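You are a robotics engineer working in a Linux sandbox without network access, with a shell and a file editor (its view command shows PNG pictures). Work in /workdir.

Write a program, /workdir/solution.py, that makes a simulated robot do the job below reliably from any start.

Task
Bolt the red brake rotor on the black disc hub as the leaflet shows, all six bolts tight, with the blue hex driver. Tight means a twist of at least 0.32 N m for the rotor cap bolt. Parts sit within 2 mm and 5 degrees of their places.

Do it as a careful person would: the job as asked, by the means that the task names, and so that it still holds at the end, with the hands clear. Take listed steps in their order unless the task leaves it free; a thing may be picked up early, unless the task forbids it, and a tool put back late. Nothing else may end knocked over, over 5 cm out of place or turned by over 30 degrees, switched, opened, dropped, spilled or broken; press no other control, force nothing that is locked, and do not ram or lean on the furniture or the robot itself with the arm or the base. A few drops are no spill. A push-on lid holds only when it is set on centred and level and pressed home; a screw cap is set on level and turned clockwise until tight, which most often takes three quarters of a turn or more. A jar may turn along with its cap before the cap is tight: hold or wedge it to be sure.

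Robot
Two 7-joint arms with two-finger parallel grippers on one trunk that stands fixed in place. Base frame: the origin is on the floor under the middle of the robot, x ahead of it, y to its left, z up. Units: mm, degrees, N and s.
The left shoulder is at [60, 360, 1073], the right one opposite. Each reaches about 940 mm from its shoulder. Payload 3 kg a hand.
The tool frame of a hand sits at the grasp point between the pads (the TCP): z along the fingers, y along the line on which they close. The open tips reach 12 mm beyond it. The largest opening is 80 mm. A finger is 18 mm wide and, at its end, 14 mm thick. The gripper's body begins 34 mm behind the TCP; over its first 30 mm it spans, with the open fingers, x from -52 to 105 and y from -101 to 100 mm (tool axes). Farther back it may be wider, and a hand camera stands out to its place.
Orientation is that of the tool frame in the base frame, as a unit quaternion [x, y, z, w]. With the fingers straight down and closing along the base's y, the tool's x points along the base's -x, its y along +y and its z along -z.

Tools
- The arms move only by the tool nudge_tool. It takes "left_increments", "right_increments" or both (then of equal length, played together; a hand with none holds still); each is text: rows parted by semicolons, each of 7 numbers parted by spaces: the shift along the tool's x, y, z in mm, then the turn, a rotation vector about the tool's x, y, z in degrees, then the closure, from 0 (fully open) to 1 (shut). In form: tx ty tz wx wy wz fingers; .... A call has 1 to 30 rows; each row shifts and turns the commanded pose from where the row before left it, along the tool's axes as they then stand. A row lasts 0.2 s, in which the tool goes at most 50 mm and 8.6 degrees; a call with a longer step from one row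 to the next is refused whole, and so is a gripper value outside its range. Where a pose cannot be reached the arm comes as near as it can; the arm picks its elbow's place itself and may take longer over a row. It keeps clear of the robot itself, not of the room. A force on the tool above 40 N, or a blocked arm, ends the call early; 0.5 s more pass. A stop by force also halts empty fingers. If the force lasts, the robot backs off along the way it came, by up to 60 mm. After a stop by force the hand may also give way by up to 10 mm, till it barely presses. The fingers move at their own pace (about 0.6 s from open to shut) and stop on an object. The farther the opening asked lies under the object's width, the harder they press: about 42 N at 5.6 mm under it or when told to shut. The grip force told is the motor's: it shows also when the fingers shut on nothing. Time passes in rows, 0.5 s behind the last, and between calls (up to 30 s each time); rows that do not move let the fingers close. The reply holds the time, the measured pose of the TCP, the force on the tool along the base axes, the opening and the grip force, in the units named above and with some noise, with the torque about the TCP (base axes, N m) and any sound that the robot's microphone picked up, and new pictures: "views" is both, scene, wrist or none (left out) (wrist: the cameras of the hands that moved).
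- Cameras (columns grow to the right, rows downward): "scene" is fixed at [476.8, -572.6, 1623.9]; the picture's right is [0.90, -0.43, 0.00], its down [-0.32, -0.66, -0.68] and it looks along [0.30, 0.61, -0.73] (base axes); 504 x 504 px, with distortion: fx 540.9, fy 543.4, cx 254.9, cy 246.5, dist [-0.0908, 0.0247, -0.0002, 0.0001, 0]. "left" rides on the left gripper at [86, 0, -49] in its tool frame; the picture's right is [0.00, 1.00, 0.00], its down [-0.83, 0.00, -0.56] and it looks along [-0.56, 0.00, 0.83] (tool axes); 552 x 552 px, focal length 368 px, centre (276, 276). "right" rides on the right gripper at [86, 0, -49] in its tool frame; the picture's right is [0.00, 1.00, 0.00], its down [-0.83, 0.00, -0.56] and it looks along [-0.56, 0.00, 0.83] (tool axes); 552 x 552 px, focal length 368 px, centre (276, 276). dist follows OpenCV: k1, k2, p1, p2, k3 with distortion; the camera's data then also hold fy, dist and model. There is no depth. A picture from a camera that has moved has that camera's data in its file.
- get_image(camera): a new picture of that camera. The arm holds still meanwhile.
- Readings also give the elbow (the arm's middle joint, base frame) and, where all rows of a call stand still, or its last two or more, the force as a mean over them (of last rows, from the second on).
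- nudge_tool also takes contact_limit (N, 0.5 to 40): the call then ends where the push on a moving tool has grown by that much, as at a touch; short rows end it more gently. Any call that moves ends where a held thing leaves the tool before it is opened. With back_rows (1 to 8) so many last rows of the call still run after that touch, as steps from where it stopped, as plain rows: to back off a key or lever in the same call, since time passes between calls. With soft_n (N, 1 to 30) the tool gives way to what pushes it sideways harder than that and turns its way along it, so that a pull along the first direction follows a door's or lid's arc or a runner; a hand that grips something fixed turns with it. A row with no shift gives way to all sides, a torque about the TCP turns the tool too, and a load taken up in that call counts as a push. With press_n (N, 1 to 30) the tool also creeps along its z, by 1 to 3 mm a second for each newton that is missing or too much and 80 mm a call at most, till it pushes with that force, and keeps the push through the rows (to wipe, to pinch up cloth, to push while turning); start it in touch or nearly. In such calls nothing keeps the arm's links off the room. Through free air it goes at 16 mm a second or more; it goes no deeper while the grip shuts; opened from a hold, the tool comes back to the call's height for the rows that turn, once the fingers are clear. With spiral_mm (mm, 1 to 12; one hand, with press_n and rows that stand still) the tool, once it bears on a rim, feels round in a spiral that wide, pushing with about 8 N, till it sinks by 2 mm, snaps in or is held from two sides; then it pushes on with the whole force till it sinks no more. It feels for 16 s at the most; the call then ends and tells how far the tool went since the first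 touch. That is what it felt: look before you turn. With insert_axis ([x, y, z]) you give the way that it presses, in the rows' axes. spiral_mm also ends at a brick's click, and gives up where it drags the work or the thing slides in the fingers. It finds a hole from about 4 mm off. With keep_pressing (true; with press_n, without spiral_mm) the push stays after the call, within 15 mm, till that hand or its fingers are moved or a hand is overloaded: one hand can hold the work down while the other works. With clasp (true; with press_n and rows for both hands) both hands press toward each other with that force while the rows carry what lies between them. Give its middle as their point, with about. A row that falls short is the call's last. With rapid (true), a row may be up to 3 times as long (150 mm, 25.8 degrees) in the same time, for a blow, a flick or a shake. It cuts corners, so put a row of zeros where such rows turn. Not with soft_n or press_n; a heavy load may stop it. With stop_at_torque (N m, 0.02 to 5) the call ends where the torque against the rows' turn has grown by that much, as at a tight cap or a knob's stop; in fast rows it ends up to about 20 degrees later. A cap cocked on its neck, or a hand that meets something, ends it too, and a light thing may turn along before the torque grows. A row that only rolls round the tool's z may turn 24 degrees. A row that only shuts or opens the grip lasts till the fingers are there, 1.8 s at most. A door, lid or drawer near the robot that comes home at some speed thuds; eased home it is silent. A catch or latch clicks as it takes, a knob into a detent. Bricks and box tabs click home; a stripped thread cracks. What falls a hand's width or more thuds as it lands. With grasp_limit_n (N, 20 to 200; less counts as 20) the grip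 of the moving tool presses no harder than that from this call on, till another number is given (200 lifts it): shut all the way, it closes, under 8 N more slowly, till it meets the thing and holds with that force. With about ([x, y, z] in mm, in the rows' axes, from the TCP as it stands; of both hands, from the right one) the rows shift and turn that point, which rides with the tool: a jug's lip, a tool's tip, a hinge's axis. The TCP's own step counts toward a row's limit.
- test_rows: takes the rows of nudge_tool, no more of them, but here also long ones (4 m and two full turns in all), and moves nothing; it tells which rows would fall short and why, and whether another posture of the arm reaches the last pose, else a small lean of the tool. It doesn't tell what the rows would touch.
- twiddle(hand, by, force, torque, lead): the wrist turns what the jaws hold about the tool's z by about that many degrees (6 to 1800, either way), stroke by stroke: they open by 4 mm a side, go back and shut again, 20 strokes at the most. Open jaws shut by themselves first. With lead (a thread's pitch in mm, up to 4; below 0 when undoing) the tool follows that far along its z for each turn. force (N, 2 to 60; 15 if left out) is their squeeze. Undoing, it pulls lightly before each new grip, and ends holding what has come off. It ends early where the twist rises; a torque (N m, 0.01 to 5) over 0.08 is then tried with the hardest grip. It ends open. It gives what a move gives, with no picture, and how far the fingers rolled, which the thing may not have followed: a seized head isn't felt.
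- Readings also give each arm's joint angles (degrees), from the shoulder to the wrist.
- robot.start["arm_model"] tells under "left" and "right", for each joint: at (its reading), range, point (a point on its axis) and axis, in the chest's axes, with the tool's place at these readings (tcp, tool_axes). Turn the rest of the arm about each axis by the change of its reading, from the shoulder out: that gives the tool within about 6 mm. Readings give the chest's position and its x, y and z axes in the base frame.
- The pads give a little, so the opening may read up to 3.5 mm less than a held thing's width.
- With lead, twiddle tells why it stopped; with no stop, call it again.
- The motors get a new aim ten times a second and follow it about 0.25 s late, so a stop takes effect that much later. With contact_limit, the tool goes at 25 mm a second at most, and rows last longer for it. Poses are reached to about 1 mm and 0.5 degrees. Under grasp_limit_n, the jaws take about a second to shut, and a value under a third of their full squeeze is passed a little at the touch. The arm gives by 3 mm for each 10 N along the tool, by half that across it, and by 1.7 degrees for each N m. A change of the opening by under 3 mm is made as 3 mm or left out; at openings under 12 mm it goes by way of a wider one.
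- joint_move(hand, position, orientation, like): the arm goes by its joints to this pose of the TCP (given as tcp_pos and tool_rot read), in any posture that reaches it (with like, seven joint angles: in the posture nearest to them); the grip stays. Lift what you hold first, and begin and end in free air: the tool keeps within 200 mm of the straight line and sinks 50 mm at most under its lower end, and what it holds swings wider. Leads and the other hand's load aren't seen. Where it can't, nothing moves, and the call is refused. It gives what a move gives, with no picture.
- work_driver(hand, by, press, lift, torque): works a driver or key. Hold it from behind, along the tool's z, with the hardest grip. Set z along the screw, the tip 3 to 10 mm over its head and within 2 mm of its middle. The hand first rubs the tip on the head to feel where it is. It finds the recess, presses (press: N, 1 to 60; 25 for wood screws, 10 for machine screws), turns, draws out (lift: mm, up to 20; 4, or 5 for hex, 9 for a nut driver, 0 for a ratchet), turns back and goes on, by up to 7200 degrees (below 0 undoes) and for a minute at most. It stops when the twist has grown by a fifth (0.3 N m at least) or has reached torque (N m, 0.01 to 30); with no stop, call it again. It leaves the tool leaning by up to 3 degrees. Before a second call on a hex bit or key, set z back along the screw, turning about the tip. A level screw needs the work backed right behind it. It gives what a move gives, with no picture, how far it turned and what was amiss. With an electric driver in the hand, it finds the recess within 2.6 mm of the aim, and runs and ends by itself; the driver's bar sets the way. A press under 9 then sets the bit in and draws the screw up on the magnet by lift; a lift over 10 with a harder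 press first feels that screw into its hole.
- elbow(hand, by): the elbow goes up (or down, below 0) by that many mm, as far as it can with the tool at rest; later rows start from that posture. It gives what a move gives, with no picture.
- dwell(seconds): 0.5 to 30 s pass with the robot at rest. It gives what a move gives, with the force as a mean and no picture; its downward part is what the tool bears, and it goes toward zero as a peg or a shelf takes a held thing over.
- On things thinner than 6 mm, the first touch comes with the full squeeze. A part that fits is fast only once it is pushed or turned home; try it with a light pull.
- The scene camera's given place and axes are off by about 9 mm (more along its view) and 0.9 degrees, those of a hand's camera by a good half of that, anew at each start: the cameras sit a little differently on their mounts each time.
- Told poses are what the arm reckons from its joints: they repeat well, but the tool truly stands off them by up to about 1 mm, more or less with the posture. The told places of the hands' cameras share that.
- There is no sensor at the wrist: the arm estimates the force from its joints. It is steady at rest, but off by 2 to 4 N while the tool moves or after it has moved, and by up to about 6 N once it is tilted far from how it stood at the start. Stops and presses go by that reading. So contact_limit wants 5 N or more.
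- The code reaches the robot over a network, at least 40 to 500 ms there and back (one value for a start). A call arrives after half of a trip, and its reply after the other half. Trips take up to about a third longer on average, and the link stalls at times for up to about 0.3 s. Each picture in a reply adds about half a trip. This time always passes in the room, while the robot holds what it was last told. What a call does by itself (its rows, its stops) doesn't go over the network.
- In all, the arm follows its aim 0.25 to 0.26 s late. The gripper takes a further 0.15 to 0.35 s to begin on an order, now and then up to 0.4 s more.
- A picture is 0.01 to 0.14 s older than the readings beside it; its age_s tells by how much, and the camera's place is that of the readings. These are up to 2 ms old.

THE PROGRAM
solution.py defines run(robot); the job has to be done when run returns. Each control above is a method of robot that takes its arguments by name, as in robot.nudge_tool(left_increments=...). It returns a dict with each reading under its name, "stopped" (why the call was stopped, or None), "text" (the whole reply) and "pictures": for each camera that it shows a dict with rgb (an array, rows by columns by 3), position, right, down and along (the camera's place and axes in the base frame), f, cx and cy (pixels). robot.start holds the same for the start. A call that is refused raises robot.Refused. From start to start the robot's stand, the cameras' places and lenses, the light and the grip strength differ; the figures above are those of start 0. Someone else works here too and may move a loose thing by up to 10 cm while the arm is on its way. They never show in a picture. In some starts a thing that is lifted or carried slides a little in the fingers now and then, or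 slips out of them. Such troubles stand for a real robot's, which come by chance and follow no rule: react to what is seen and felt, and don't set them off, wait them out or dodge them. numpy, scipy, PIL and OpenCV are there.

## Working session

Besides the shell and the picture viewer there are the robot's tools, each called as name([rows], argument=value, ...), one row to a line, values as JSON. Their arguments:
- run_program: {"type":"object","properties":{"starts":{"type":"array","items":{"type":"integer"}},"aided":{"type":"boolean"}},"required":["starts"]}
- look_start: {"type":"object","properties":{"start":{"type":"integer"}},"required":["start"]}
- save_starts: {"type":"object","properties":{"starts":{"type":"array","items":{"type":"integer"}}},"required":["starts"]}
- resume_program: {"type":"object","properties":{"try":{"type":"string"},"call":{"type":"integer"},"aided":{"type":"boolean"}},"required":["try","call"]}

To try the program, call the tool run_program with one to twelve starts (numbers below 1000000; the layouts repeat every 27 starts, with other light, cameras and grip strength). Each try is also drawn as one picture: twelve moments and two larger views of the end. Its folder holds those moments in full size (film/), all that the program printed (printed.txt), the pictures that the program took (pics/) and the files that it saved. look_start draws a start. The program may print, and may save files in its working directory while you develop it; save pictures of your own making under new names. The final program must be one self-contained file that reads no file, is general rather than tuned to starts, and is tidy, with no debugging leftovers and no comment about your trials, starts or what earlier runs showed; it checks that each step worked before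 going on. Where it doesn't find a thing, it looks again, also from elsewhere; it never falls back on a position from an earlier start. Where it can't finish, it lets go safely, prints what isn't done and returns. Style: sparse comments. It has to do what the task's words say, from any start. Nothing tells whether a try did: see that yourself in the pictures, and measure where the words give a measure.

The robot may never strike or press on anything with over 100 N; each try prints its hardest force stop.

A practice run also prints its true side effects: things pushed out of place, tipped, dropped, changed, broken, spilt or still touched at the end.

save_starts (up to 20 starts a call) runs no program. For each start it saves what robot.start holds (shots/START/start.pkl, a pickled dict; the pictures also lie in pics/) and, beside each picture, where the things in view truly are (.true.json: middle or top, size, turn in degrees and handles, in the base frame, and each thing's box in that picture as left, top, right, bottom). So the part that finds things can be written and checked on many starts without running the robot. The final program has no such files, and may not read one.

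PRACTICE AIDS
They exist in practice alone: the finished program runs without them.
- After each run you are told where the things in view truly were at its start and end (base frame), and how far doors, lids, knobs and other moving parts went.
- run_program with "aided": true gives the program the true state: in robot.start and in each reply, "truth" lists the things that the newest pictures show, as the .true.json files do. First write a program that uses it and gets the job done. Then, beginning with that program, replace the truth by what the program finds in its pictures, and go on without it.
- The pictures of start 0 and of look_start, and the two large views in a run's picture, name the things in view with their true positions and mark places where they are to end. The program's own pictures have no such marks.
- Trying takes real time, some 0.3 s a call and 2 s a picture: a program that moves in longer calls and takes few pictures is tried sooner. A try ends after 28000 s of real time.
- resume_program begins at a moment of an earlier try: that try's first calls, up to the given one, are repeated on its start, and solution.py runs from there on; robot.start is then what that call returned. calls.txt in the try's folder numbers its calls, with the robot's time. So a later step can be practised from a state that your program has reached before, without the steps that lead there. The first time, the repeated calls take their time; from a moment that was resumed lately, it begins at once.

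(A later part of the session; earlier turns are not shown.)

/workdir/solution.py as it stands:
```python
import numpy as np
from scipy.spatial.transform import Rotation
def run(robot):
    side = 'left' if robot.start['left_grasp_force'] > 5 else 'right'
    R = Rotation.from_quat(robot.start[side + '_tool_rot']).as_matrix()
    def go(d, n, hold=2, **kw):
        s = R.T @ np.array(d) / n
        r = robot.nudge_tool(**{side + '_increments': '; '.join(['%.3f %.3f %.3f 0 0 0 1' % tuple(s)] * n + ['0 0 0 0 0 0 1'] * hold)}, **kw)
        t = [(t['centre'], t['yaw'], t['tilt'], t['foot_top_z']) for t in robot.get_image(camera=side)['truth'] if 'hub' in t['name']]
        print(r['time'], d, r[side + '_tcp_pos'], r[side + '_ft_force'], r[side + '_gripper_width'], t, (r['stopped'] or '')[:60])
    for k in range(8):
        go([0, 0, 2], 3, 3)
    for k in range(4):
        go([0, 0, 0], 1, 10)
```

View /workdir/v/a.png

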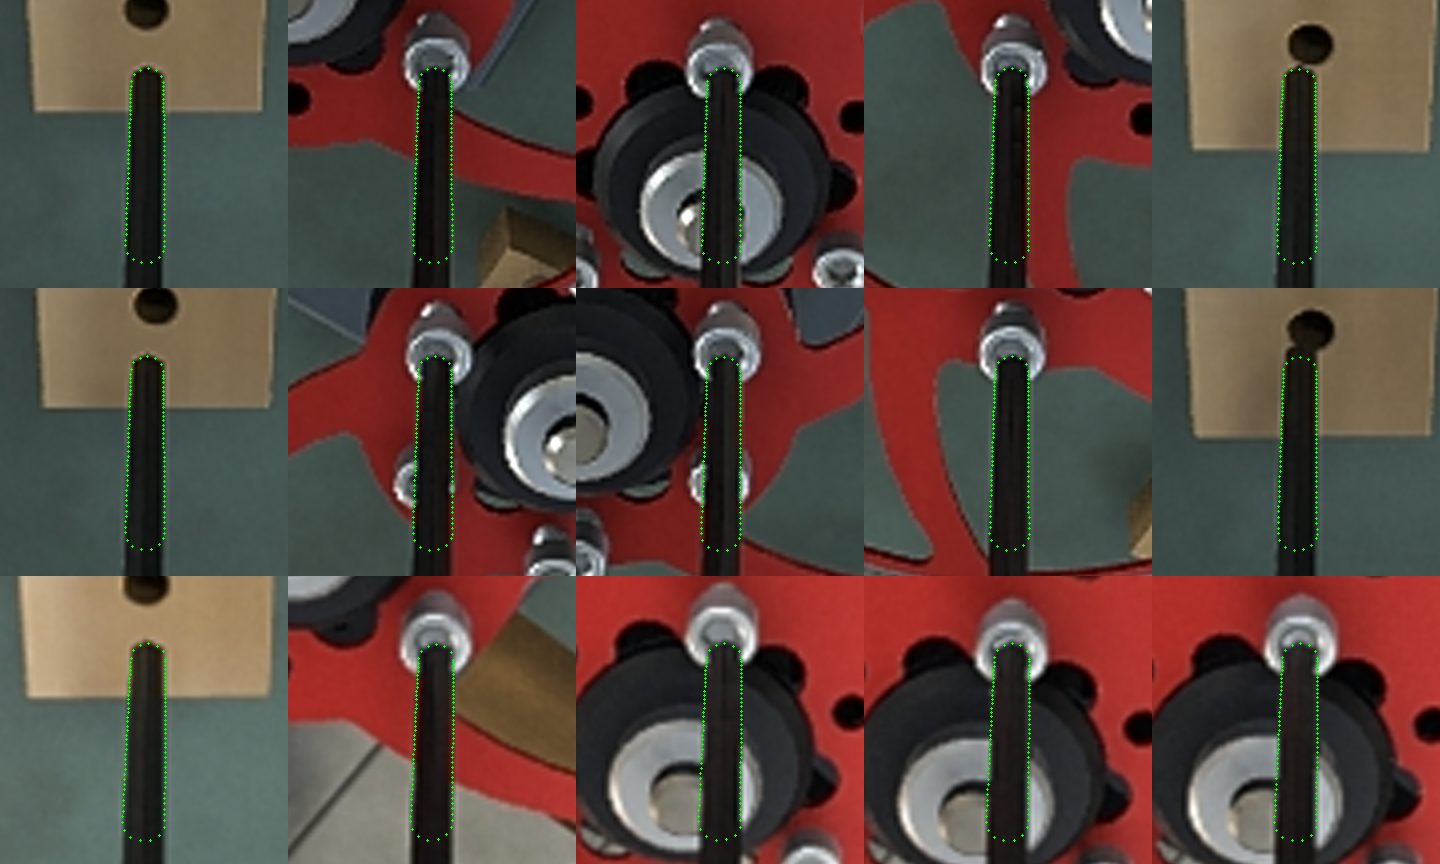

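View /workdir/v/b.png

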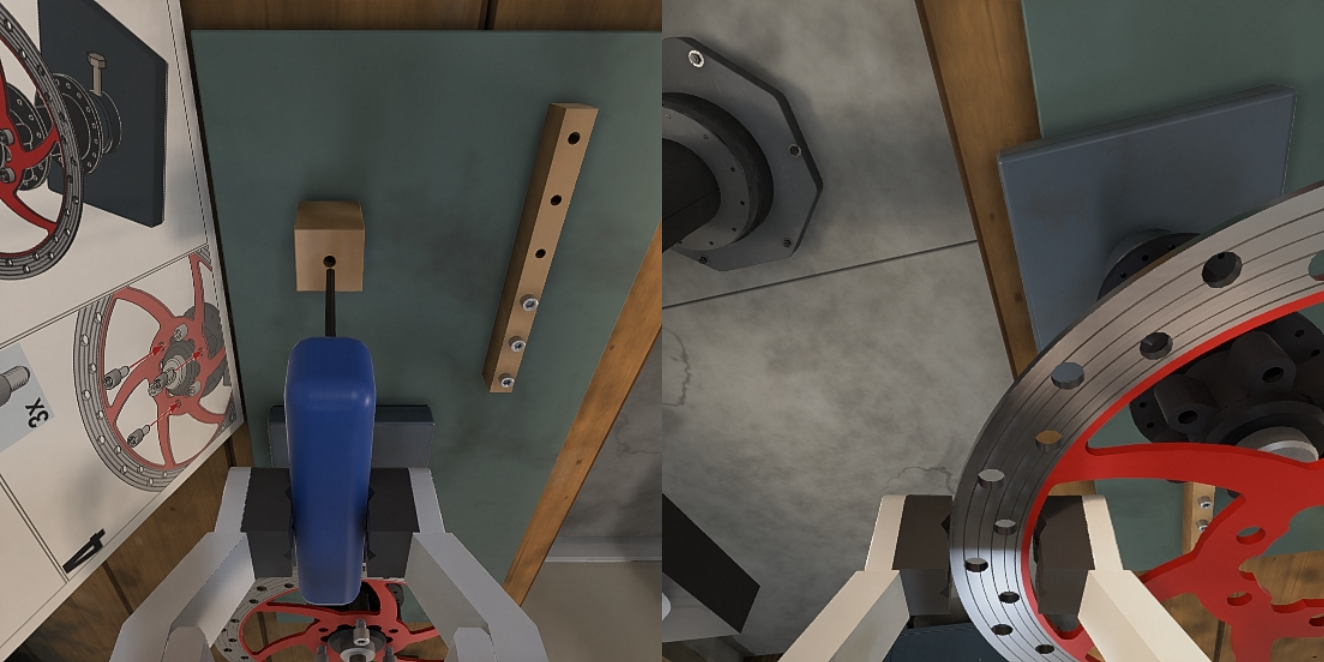

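```bash
cd /workdir; cat build.sh; wc -l dev/*.py | tail -40; cat dev/a_head.py dev/b_vis.py
```

```text
#!/bin/bash
# build.sh [final | extra files]
cd /workdir
if [ "$1" = final ]; then cat dev/{a_head,b_vis,c_parts,d_arm,e_job}.py | grep -v '#D$' > solution.py
else cat dev/{a_head,b_vis,c_parts,d_arm,e_job,z_debug}.py "$@" > solution.py; fi
python3 -c "import ast;ast.parse(open('solution.py').read())" && wc -l solution.py
   21 dev/e3.py
   26 dev/e4.py
   21 dev/e5.py
   20 dev/e6.py
   17 dev/e7.py
   15 dev/e8.py
   27 dev/e9.py
  432 dev/e_job.py
   56 dev/load.py
   16 dev/log.py
   44 dev/m1.py
   25 dev/m2.py
   33 dev/m3.py
   12 dev/m4.py
    8 dev/mont.py
   13 dev/multi.py
   35 dev/off.py
   12 dev/show.py
   19 dev/t1.py
   24 dev/t10.py
   15 dev/t11.py
   11 dev/t12.py
   13 dev/t13.py
   11 dev/t14.py
   10 dev/t15.py
   20 dev/t16.py
   31 dev/t2.py
   21 dev/t20.py
   28 dev/t21.py
   13 dev/t22.py
   12 dev/t23.py
   58 dev/t3.py
   13 dev/t4.py
   12 dev/t5.py
   14 dev/t6.py
   11 dev/t7.py
   13 dev/t8.py
   15 dev/t9.py
   98 dev/z_debug.py
 2020 total
"""Bolts the brake rotor on the disc hub: the left arm sets the rotor, the right arm fits and drives the bolts."""
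import cv2
import numpy as np
from scipy.ndimage import map_coordinates
from scipy.optimize import least_squares
from scipy.spatial.transform import Rotation

UP = np.array([0.0, 0.0, 1.0])
DOWN = np.diag([-1.0, 1.0, -1.0])


class Trouble(Exception):
    pass


def vec(x=0.0, y=0.0, z=0.0):
    return np.array([x, y, z], float)


def rot(axis, degrees):
    return Rotation.from_euler(axis, degrees, degrees=True).as_matrix()


def spin(vector):
    return Rotation.from_rotvec(vector, degrees=True).as_matrix()


def polar(radius, degrees, z=0.0):
    a = np.radians(degrees)
    return np.stack(np.broadcast_arrays(radius * np.cos(a), radius * np.sin(a), z), -1)


def bearing(v):
    return np.degrees(np.arctan2(v[1], v[0]))


def level(v):
    return np.hypot(v[0], v[1])


def wrap(angle, period=360.0):
    return (angle + period / 2) % period - period / 2


def unit(v):
    return v / (np.linalg.norm(v, axis=-1, keepdims=True) + 1e-9)


class Pose:
    def __init__(self, p, R=np.eye(3)):
        self.p, self.R = np.array(p, float), np.array(R, float)

    def __call__(self, points):
        return np.asarray(points, float) @ self.R.T + self.p

    def __matmul__(self, other):
        return Pose(self(other.p), self.R @ other.R)

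    def inverse(self):
        return Pose(-self.p @ self.R, self.R.T)

    def moved(self, shift, turn=(0, 0, 0)):
        return Pose(self.p + shift, spin(turn) @ self.R)

    @property
    def yaw(self):
        return bearing(self.R[:, 0])

    @property
    def tilt(self):
        return np.degrees(np.arccos(min(1.0, abs(self.R[2, 2]))))


def upright(p, yaw):
    return Pose(p, rot('z', yaw))


# ---------------------------------------------------------------- pictures

CHANNELS = {'light': (.33, .34, .33), 'dark': (-.33, -.34, -.33), 'red': (1, -.7, -.3), 'blue': (-.7, -.3, 1),
            'wood': (1, -.3, -.7), 'steel': (-.8, .1, 1), 'cool': (0, .5, .5)}
CAMERA = Pose([86, 0, -48.9], Rotation.from_matrix([[0, -.8271, -.5621], [1, 0, 0], [0, -.5621, .8271]]).as_matrix())


class View:
    """A hand camera's picture. mount, the camera's offset from its told place, is shared by its pictures."""

    def __init__(self, picture, mount, opening):
        axes = np.array([picture['right'], picture['down'], picture['along']]).T
        self.told = Pose(picture['position'], Rotation.from_matrix(axes).as_matrix())
        self.tool = self.told @ CAMERA.inverse()
        self.rgb = picture['rgb'].astype(np.float32)
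        self.f, self.centre = picture['f'], np.array([picture['cx'], picture['cy']]) - 0.5
        self.mount, self.opening = mount, opening
        self.cache = {'all': np.ones(self.rgb.shape[:2], np.float32)}
        self.cache['free'] = self.cache['all'].copy()
        for side in (1, -1):
            for ys, zs in (((-.5, 15), (-5, 12)), ((8, 30), (-34, -4))):
                self.hide(self.tool(box((-9.5, 9.5), side * (opening / 2 + np.array(ys)), zs)))

    def hide(self, solid):
        cv2.fillConvexPoly(self.cache['free'], cv2.convexHull(self.project(solid).astype(np.int32)), 0)

    def camera(self, mount=None):
        mount = self.mount if mount is None else mount
        return self.told @ Pose(mount[:3], spin(mount[3:]))

    def project(self, points, mount=None):
        q = self.camera(mount).inverse()(points)
        return q[..., :2] / np.maximum(q[..., 2:], 1.0) * self.f + self.centre

    def channel(self, name):
        if name not in self.cache:
            if name in CHANNELS:
                image = cv2.GaussianBlur(self.rgb @ np.float32(CHANNELS[name]), (0, 0), 0.7)
            elif name == 'black':
                light = self.channel('light')
                image = np.clip(2.6 - 3 * light / np.median(light), 0, 1)
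            elif name == 'log':
                image = np.log(self.channel('light') + 8)
            else:
                image = self.channel(name[:-4]) / (self.channel('light') + 15)
            self.cache[name] = image
        return self.cache[name]

    def sample(self, name, uv):
        return map_coordinates(self.channel(name), [uv[..., 1], uv[..., 0]], order=1)

    def plan(self, name, centre, half, step):
        """The level plane through centre as seen from above (rows along y), and where the picture covers it."""
        axis = np.arange(-half, half + step / 2, step)
        grid = np.dstack([*np.meshgrid(axis, axis), np.zeros((len(axis),) * 2)]) + centre
        uv = self.project(grid).astype(np.float32)
        image, free = (cv2.remap(self.channel(n), uv[..., 0], uv[..., 1], cv2.INTER_LINEAR) for n in (name, 'free'))
        return image, free > 0.99


class Edge:
    """A closed flat outline, counterclockwise round where the channel is high, on a wall that deep."""

    def __init__(self, points, channel, wall=0.0, step=4.0):
        ring = np.vstack([points, points[:1]])
        s = np.r_[0, np.cumsum(np.linalg.norm(np.diff(ring, axis=0), axis=1))]
        at = np.linspace(0, s[-1], max(6, int(s[-1] / step)), endpoint=False) + 0.3

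        def on_ring(d):
            return np.stack([np.interp(d, s, ring[:, i], period=s[-1]) for i in range(3)], -1)

        self.points, self.tangents = on_ring(at), unit(on_ring(at + step / 4) - on_ring(at - step / 4))
        self.channel, self.wall = channel, wall

    def samples(self, camera):
        outward = np.cross(self.tangents, UP)
        sight = self.points - camera.p
        shows_wall = np.sum(outward * sight, 1) < 0
        normals = unit(np.cross(sight, self.tangents))
        return self.points - np.outer(shows_wall, UP) * self.wall, normals


class Solid:
    """A convex body on which the channel is high; it is seen by its silhouette."""

    def __init__(self, points, channel, step=4.0):
        self.points, self.channel, self.step = np.reshape(points, (-1, 3)), channel, step

    def samples(self, camera):
        q = camera.inverse()(self.points)
        hull = cv2.convexHull(np.float32(q[:, :2] / np.maximum(q[:, 2:], 1.0)), returnPoints=False).ravel()
        ring = self.points[np.r_[hull, hull[0]]]
        s = np.r_[0, np.cumsum(np.linalg.norm(np.diff(ring, axis=0), axis=1))]
        at = np.arange(self.step / 2, s[-1], self.step)
        points = np.stack([np.interp(at, s, ring[:, i]) for i in range(3)], -1)
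        tangents = np.diff(ring, axis=0)[np.searchsorted(s, at) - 1]
        return points, unit(np.cross(tangents, points - camera.p))


class Line:
    """A straight edge; the channel falls toward outward."""

    def __init__(self, start, end, outward, channel, n=10):
        self.points, self.outward, self.channel = np.linspace(start, end, n), outward, channel

    def samples(self, camera):
        normals = unit(np.cross(self.points - camera.p, self.points[-1] - self.points[0]))
        return self.points, normals * np.sign(normals @ self.outward)[:, None]


def circle(radius, centre=(0, 0, 0), n=24):
    return polar(radius, np.arange(n) * 360 / n) + centre


def cylinder(radius, low, high, centre=(0, 0, 0)):
    return np.vstack([circle(radius, vec(z=z) + centre) for z in (low, high)])


def box(xs, ys, zs):
    return np.array([[x, y, z] for x in xs for y in ys for z in zs], float)


def find_edges(view, model, pose, reach, within='free'):
    """Model points in view, their normals in the picture, and the best edge within reach pixels of each."""
    camera = pose.inverse() @ view.camera()
    offsets = np.arange(-reach - 1.5, reach + 1.6, 0.5)
    found = []
    for channel in sorted({piece.channel for piece in model}):
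        points, normals = map(np.vstack, zip(*(piece.samples(camera) for piece in model if piece.channel == channel)))
        uv = view.project(pose(points))
        normals = unit((normals @ camera.R)[:, :2])
        line = uv[:, None] + offsets[:, None] * normals[:, None]
        seen = view.sample(within, line[:, [0, -1]]).min(1) > 0.99
        points, normals, uv, line = points[seen], normals[seen], uv[seen], line[seen]
        profile = view.sample(channel, line)
        fall, inner = profile[:, :-4] - profile[:, 4:], offsets[2:-2]
        peaks = (fall[:, 1:-1] >= fall[:, :-2]) & (fall[:, 1:-1] > fall[:, 2:])
        best = np.argmax(peaks * fall[:, 1:-1] * np.exp(-0.5 * (inner[1:-1] / reach) ** 2), 1) + 1
        row = np.arange(len(best))
        a, b, c = fall[row, best - 1], fall[row, best], fall[row, best + 1]
        offset = inner[best] + 0.25 * (a - c) / np.minimum(a - 2 * b + c, -1e-6)
        weight = peaks[row, best - 1] * np.clip((b - 2) / (4 + 0.1 * view.sample('light', uv)), 0, 1)
        found.append(np.c_[points, normals, uv + np.clip(offset, -reach, reach)[:, None] * normals, weight])
    return np.vstack(found)


LEVEL, FLAT, FREE = (0, 1, 2, 5), (0, 1, 5), (0, 1, 2, 3, 4, 5)


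def pad_outline(opening):
    edges = [((8.7, 9.55, -3), (8.7, 9.5, 9.5), (0, 1, 0)), ((-7.5, 8, -4.75), (7.5, 8, -4.75), (0, 1, 0)),
             ((8.7, 7.5, 11.06), (8.7, 1.5, 11.06), (0, 0, 1)), ((-8.7, 1.5, -4.3), (-8.7, 6.5, -4.3), (-1, 0, 0))]
    return [Line(*((np.add(p, vec(y=opening / 2)) * side) for p in (a, b)), np.multiply(out, side), 'dark')
            for side in ([1, 1, 1], [1, -1, 1]) for a, b, out in edges]


def softened(miss, scale):
    return np.sign(miss) * scale * np.sqrt(np.log1p((miss / scale) ** 2))


def misses(view, pose, edges, mount=None):
    return np.sum((view.project(pose(edges[:, :3]), mount) - edges[:, 5:7]) * edges[:, 3:5], 1)


def match(model, views, pose):
    """The share of the outline that lies on edges, in the picture where it is least."""
    found = [(v, find_edges(v, model, pose, 2)) for v in views]
    return min(np.sum((abs(misses(v, pose, e)) < 1) & (e[:, 7] > 0.25)) / max(len(e), 10) for v, e in found)


def fit(model, views, pose, free=LEVEL, reaches=(6, 4, 2.5, 2), calibrate=False):
    """Refines the free parts of a pose and, on request, the camera's mount."""
    mount, n = views[0].mount, len(free)

    def changed(x):
        step = np.zeros(6)
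        step[list(free)] = x[:n]
        return pose.moved(step[:3], step[3:])

    def cost(x):
        at, trial = changed(x), mount + x[n:] if calibrate else None
        miss = np.concatenate([misses(v, fixed or at, e, trial) for v, fixed, e in found])
        prior = trial / np.repeat([5, .5 if model else .01], 3) if calibrate else []
        return np.r_[softened(miss, reach / 4) * np.sqrt(weights), prior, x[:n] * 0.02]

    for reach in reaches:
        found = [(v, None, find_edges(v, model, pose, reach)) for v in views if model]
        if calibrate:
            found += [(v, v.tool, find_edges(v, pad_outline(v.opening), v.tool, reach, 'all')) for v in views]
        weights = np.concatenate([e[:, 7] for _, _, e in found])
        if weights.sum() < 4:
            break
        x = least_squares(cost, np.zeros(n + 6 * calibrate), x_scale='jac', max_nfev=15).x
        pose = changed(x)
        if calibrate:
            mount += x[n:]
    return pose


def seat_camera(view):
    """Finds the camera's place on its mount from the finger pads in its picture."""
    camera = view.tool.inverse() @ view.camera()
    points, normals = map(np.vstack, zip(*(line.samples(camera) for line in pad_outline(view.opening))))
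    across = 3 * unit((normals @ camera.R)[:, :2])
    shifts = box(*[np.arange(-16, 16.5)] * 2, np.arange(-20, 20.5))
    q = camera.inverse()(points) - shifts[:, None]
    uv = np.float32(q[..., :2] / q[..., 2:] * view.f + view.centre)
    step = np.clip(view.sample('log', uv + across) - view.sample('log', uv - across), -.2, .6)
    step = step.reshape(len(shifts), 8, -1).mean(2)
    view.mount[:3] += shifts[np.argmax(step[:, [0, 1, 4, 5]].min(1) + step.mean(1))]
    fit([], [view], view.tool, (), calibrate=True)


def stencil(polygons, half, step, yaw):
    """A plan-view template from (outline, value) pairs."""
    fine, size = step / 4, int(half / step) * 2 + 1
    image = np.zeros((size * 4,) * 2, np.float32)
    for outline, value in polygons:
        pixels = (outline @ rot('z', yaw).T)[:, :2] / fine + size * 2 - 0.5
        cv2.fillPoly(image, [np.round(pixels).astype(np.int32)], value)
    return cv2.resize(image, (size, size), interpolation=cv2.INTER_AREA)


def correlate(image, template):
    return cv2.filter2D(np.float32(image), -1, template, borderType=cv2.BORDER_CONSTANT)


def peak(score, centre, step):
    row, column = np.unravel_index(np.argmax(score), score.shape)
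    return score[row, column], centre + vec(column - score.shape[1] // 2, row - score.shape[0] // 2) * step


def search(views, mark, polygons, size, centre, half, step, heights, yaws):
    """The level pose at which a template's marked parts show mark(view) and its negative parts do not."""
    templates = [stencil(polygons, size, step, yaw) for yaw in yaws]
    templates = [t / np.where(t > 0, t[t > 0].sum(), -t[t < 0].sum()) for t in templates]
    best = -1.0, None
    for z in heights:
        at = vec(centre[0], centre[1], z)
        plans = [mark(view, at, half + size, step) for view in views]
        image = sum(p * seen for p, seen in plans) / np.maximum(sum(seen for _, seen in plans), 1)
        for yaw, template in zip(yaws, templates):
            score, p = peak(correlate(image, np.float32(template)), at, step)
            if score > best[0]:
                best = score, upright(p, yaw)
    return best[1], best[0]


def tint(name, low, high):
    def mark(view, *where):
        image, seen = view.plan(name + 'ness', *where)
        return np.clip((image - low) / (high - low), 0, 1), seen
    return mark
```

```bash
cd /workdir; cat dev/c_parts.py dev/d_arm.py
```

```text
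# ---------------------------------------------------------------- the parts

HOLE_RADIUS = 22.0
HOLES = -3.0 + 60 * np.arange(6)

# Rotor: the origin is the middle of its top face. A window is given by radius and the angles of its two sides.
WINDOW = np.array([[29.5, -15, 14], [31, -19.2, 19.6], [34, -18.7, 23.7], [36, -17.8, 25.9], [39, -16.1, 29.5],
                   [42, -14.5, 32.5], [45, -12.7, 35.7], [48, -11.1, 38.4], [51, -9.2, 41.3], [54, -7.5, 43.9],
                   [57, -5.6, 46.6], [60, -3.9, 48.8], [62, -2.5, 48.6], [63, 0, 46]])
WINDOWS = [np.vstack([polar(WINDOW[:, 0], WINDOW[:, 2]), polar(63, np.arange(42, 0, -4)),
                      polar(WINDOW[::-1, 0], WINDOW[::-1, 1]), polar(29.5, np.arange(-10, 14, 5))]) @ rot('z', a)
           for a in range(0, 360, 60)]
ROTOR = ([Edge(w, 'red', wall=2) for w in WINDOWS]
         + [Edge(circle(65.2, n=90), 'red'), Edge(circle(79.7, n=90), 'light', wall=0.8)]
         + [Edge(circle(2.4, polar(69 if k % 2 else 74.5, 10 * k, -0.3)), 'dark', step=2.5) for k in range(36)])
ROTOR_PLAN = [(circle(80), -1), (circle(65), 1), (circle(18), -1)] + [(w, -1) for w in WINDOWS]
PEG_HEIGHT = 30.0


def find_rotor(views, centre, half, heights):
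    guess, score = search(views, tint('red', .45, .8), ROTOR_PLAN, 82, centre, half, 2.5, heights, range(-30, 30, 5))
    return guess if score > 0.35 else None


# Hub: the origin is on its axis, level with the tops of the six bosses.
HUB_HEIGHT = 121.0
HUB_BODY = [Solid(cylinder(9.45, 4.8, 9.8), 'light', 2), Solid(circle(29.1, vec(z=-18.3), 48), 'dark'),
            Solid(cylinder(29, -71.4, -68.2), 'dark')]
HUB_HOLES = [Edge(circle(2.3, polar(HOLE_RADIUS, a)), 'dark', step=1.5) for a in HOLES]


def find_hub(views, centre, half, z):
    step, score = 2.0, 0
    for height, outer, inner, weight in ((-19, 27, 0, 1), (-70, 27, 0, 1), (9, 7, 0, -.7), (0, 21, 14, .7),
                                         (-19, 42, 34, -1), (-70, 42, 34, -1)):
        plans = [view.plan('black', vec(centre[0], centre[1], z + height), half + 44, step) for view in views]
        image = sum(p * seen for p, seen in plans) / np.maximum(sum(seen for _, seen in plans), 1)
        ring = stencil([(circle(outer), 1), (circle(inner), 0)], outer + 2, step, 0)
        score = score + weight * correlate(image, ring / ring.sum())
    score, p = peak(score, vec(centre[0], centre[1], z), step)
    return Pose(p) if score > 1.0 else None


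def fit_hub(views, guess):
    body = fit(HUB_BODY, views, guess, (0, 1, 2), (9, 6, 4, 2.5))

    def hole_contrast(yaw):
        holes = body.p + polar(HOLE_RADIUS, HOLES + yaw)[:, None]
        return sum(np.median(v.sample('log', v.project(holes + circle(3.5, n=12))), 1).sum()
                   - v.sample('log', v.project(holes + circle(1, n=6))).mean(1).sum() for v in views)

    yaw = max(np.arange(-30, 30), key=hole_contrast)
    return fit(HUB_BODY + HUB_HOLES, views, upright(body.p, yaw), reaches=(3, 2, 2))


def oblong(x, y):
    return np.array([[-x, -y, 0], [x, -y, 0], [x, y, 0], [-x, y, 0]], float)


# Rack: the origin is the middle of its top face; it runs along its y.
RACK_HEIGHT = 18.0
SLOTS = [vec(y=y) for y in range(70, -71, -28)]
RACK = [Solid(box((-7.1, 7.1), (-81.8, 81.8), (-RACK_HEIGHT, 0)), 'wood', 3)]

# Bolt: the origin is the middle of the head's top.
HEAD_HEIGHT, BOLT_LENGTH = 5.0, 13.0
HEAD = [Edge(circle(4.0, vec(z=-0.7)), 'steel', step=1.2)]
SHANK = [Solid(cylinder(2.35, 0.35 - BOLT_LENGTH, -6), 'cool', 0.5)]


def find_rack(views, centre, half, heights):
    plan = [(oblong(32, 102), -1), (oblong(8, 82), 1)]
    middles = np.asarray(heights) - RACK_HEIGHT / 2
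    guess, score = search(views, tint('wood', .1, .3), plan, 108, centre, half, 2.0, middles, range(-45, 46, 3))
    return guess.moved(UP * RACK_HEIGHT / 2) if score > 0.55 else None


# Driver: the origin is the middle of the handle, which runs along its x. Block: the origin is the mouth of its hole.
def rounded_box(x, y, z, r):
    ball = np.vstack([circle(r * np.cos(a), vec(z=r * np.sin(a)), 16) for a in np.radians(np.arange(-90, 91, 22.5))])
    return box((r - x, x - r), (r - y, y - r), (r - z, z - r))[:, None] + ball


TIP = vec(z=-113.7)
HANDLE = [Solid(rounded_box(38.7, 8.25, 9.35, 4.5), 'blue', 3)]
SHAFT = [Solid(cylinder(2.0, 0, 35), 'dark', 1)]
BLOCK_HEIGHT = 39.5
BLOCK = [Solid(box((-15.9, 15.9), (-15.9, 15.9), (-BLOCK_HEIGHT, 0)), 'wood', 3)]


def find_driver(views, centre, half, heights):
    plan = [(oblong(52, 26), -1), (oblong(40, 9), 1)]
    guess, score = search(views, tint('blue', .25, .55), plan, 60, centre, half, 2.0, heights, range(0, 180, 6))
    return guess if score > 0.45 else None


# ---------------------------------------------------------------- the arms

REACH, ROLLS = 709.0, (-112, 195)
FINGERTIP = 12.0
GRIP_WIDTHS = {'hub': 57.5, 'rotor': 17.3, 'bolt': 7.2, 'driver': 17.0}
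# Boxes (x range, y range, front z) in the tool frame; each runs back along the arm without end.
HAND = [((-22, 22), (-104, 104), -34), ((-52, 0), (-18, 18), -38), ((0, 105), (-15, 15), -38),
        ((-44, 44), (-44, 44), -100), ((-75, -20), (-75, -20), -105)]


def hand_pose(p, yaw, pitch=0.0):
    """Fingers down. At yaw 0 the camera is on the robot's side; a pitch swings the fingers away from the camera."""
    return Pose(p, rot('z', yaw) @ rot('y', -pitch) @ DOWN)


def gap(boxes, points):
    x, y, z = points.T
    return min(np.sqrt((x - np.clip(x, *xs)) ** 2 + (y - np.clip(y, *ys)) ** 2 + np.maximum(z - front, 0) ** 2).min()
               for xs, ys, front in boxes)


def hand_clearance(tool, points):
    return gap(HAND, tool.inverse()(points))


def finger_clearance(tool, opening, points):
    return gap([((-9.2, 9.2), sorted(side * (opening / 2 + np.array(ys))), front) for side in (1, -1)
                for ys, front in (((0, 14.5), FINGERTIP), ((8, 30), -4))], tool.inverse()(points))


class Arm:
    def __init__(self, robot, side):
        self.robot, self.side, self.hand = robot, side, 1 if side == 'right' else -1
        self.shoulder = robot.start['chest position'] + vec(60, -360 * self.hand)
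        self.mount, self.bias = np.zeros(6), vec()
        self.closure, self.floor, self.holds = 0.0, 1000.0, None
        self.read(robot.start)
        self.aim = self.pose
        seat_camera(View(robot.start['pictures'][side], self.mount, self.width))

    def read(self, reply):
        p, quaternion, self.width, torque = (reply[f'{self.side}_{name}']
                                             for name in ('tcp_pos', 'tool_rot', 'gripper_width', 'torque'))
        self.pose = Pose(p + self.bias, Rotation.from_quat(quaternion).as_matrix())
        self.twist = -self.pose.R[:, 2] @ torque

    def spare(self, pose):
        """How much farther the arm could stretch at this pose."""
        x, y, z = pose.inverse()(self.shoulder) + vec(z=207)
        return REACH - np.hypot(z, np.hypot(x, y) - 88)

    def split(self, pose):
        """Place, lean (a rotation vector) and yaw, the yaw unwound to the wrist's range."""
        lean = unit(np.cross(pose.R[:, 2], UP)) * pose.tilt
        azimuth = bearing(pose.p - self.shoulder)
        roll = self.hand * (bearing(spin(-lean) @ -pose.R[:, 0]) - azimuth)
        return np.r_[pose.p, lean, azimuth + self.hand * (wrap(roll - 45) + 45)]

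    def can_roll(self, pose):
        return ROLLS[0] <= self.hand * (self.split(pose)[6] - bearing(pose.p - self.shoulder)) <= ROLLS[1]

    def reaches(self, pose):
        return self.spare(pose) >= 0 and self.can_roll(pose)

    def yaw_at(self, place, roll):
        return bearing(place - self.shoulder) + self.hand * roll

    def leaned(self, pose, pivot):
        """The pose, swung about the pivot toward the shoulder until the arm reaches it."""
        axis = unit(np.cross(UP, self.shoulder - pivot))
        for angle in np.arange(0, 45, 0.25):
            swung = Pose(pivot, spin(axis * angle)) @ pose.moved(-pivot)
            if self.spare(swung) >= 0:
                return swung
        raise Trouble(f'out of the {self.side} arm\'s reach')

    def send(self, rows, **options):
        """Runs the rows; tells whether one of the stops that were asked for ended them."""
        text = '; '.join(' '.join(f'{v:.4f}' for v in (*row, self.closure)) for row in rows)
        reply = self.robot.nudge_tool(**{f'{self.side}_increments': text}, **options)
        self.read(reply)
        stop = reply['stopped']
        if stop or 'out of reach' in reply['text']:
            self.aim = self.pose
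        if self.holds and (abs(self.width - GRIP_WIDTHS[self.holds]) > 2.5 or 'left the tool' in (stop or '')):
            lost, self.holds = self.holds, None
            raise Trouble(f'the {lost} is not in the fingers')
        if stop and 'asked' not in stop:
            raise Trouble(f'the {self.side} hand was {stop}')
        return bool(stop)

    def go(self, *goals, mm=45.0, degrees=8.0, hold=0, **options):
        poses, start = [], self.split(self.aim)
        for end in map(self.split, goals):
            step = end - start
            n = int(np.ceil(max(np.linalg.norm(step[:3]) / mm, np.linalg.norm(step[3:]) / degrees) - 1e-3))
            poses += [Pose(s[:3], spin(s[3:6]) @ rot('z', s[6]) @ DOWN) for s in np.linspace(start, end, n + 1)[1:]]
            start = end
        poses += [poses[-1] if poses else self.aim] * hold
        for first in range(0, len(poses), 30):
            rows = []
            for pose in poses[first:first + 30]:
                step, self.aim = self.aim.inverse() @ pose, pose
                rows.append([*step.p, *Rotation.from_matrix(step.R).as_rotvec(degrees=True)])
            if self.send(rows, **options):
                return True
        return False

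    def travel(self, goal, **options):
        """Back along the fingers until all is clear, across, and in along the fingers."""
        def raised(pose):
            rise = max(0, self.floor + 100 * (self.holds == 'driver') - pose.p[2])
            return self.leaned(pose @ Pose(vec(z=rise / pose.R[2, 2])), pose.p)

        self.go(raised(self.aim), raised(goal), goal, **options)

    def correct(self):
        """Takes half of the measured miss into the aim; the other half is the joints' friction."""
        turn = Rotation.from_matrix(self.pose.R @ self.aim.R.T).as_rotvec(degrees=True)
        self.aim = self.aim.moved((self.pose.p - self.aim.p) / 2, turn / 2)

    def settle(self, goal):
        for _ in range(3):
            self.go(goal, mm=4, hold=2)
            if level(self.pose.p - goal.p) < 0.4:
                break
            self.correct()

    def roll(self, angle, pivot, step, before=(), after=0, **options):
        """Turns about the tool's z through a point of the tool, clockwise as seen from above."""
        n = int(np.ceil(abs(angle) / step))
        self.aim = self.aim @ Pose(pivot + vec(z=sum(before)), rot('z', angle)) @ Pose(-pivot)
        rows = [[0, 0, z, 0, 0, 0] for z in before] + [[0, 0, 0, 0, 0, angle / n]] * n + [[0] * 6] * after
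        return self.send(rows, about=pivot.round(2).tolist(), **options)

    def touch(self, goal, mm=1.0, limit=5):
        return self.go(goal, mm=mm, contact_limit=limit)

    def open(self, width):
        self.closure, self.holds = 1 - width / 80, None
        self.go(hold=1)

    def shut(self, name):
        self.closure = 1.0
        self.go(hold=1)
        self.holds = name
        self.go(hold=1)

    def look(self):
        view = View(self.robot.get_image(camera=self.side)['pictures'][self.side], self.mount, self.width)
        self.bias += 0.5 * (view.tool.p - self.pose.p)
        self.pose = view.tool
        self.correct()
        return view

    def look_at(self, target, distance, roll=0.0, pitch=0.0):
        R = hand_pose(target, self.yaw_at(target, roll), pitch).R
        self.travel(self.leaned(Pose(target - R @ CAMERA(vec(z=distance)), R), target), hold=2)
        return self.look()

    def park(self):
        self.travel(hand_pose(vec(400, -400 * self.hand, 1150), 0))
```

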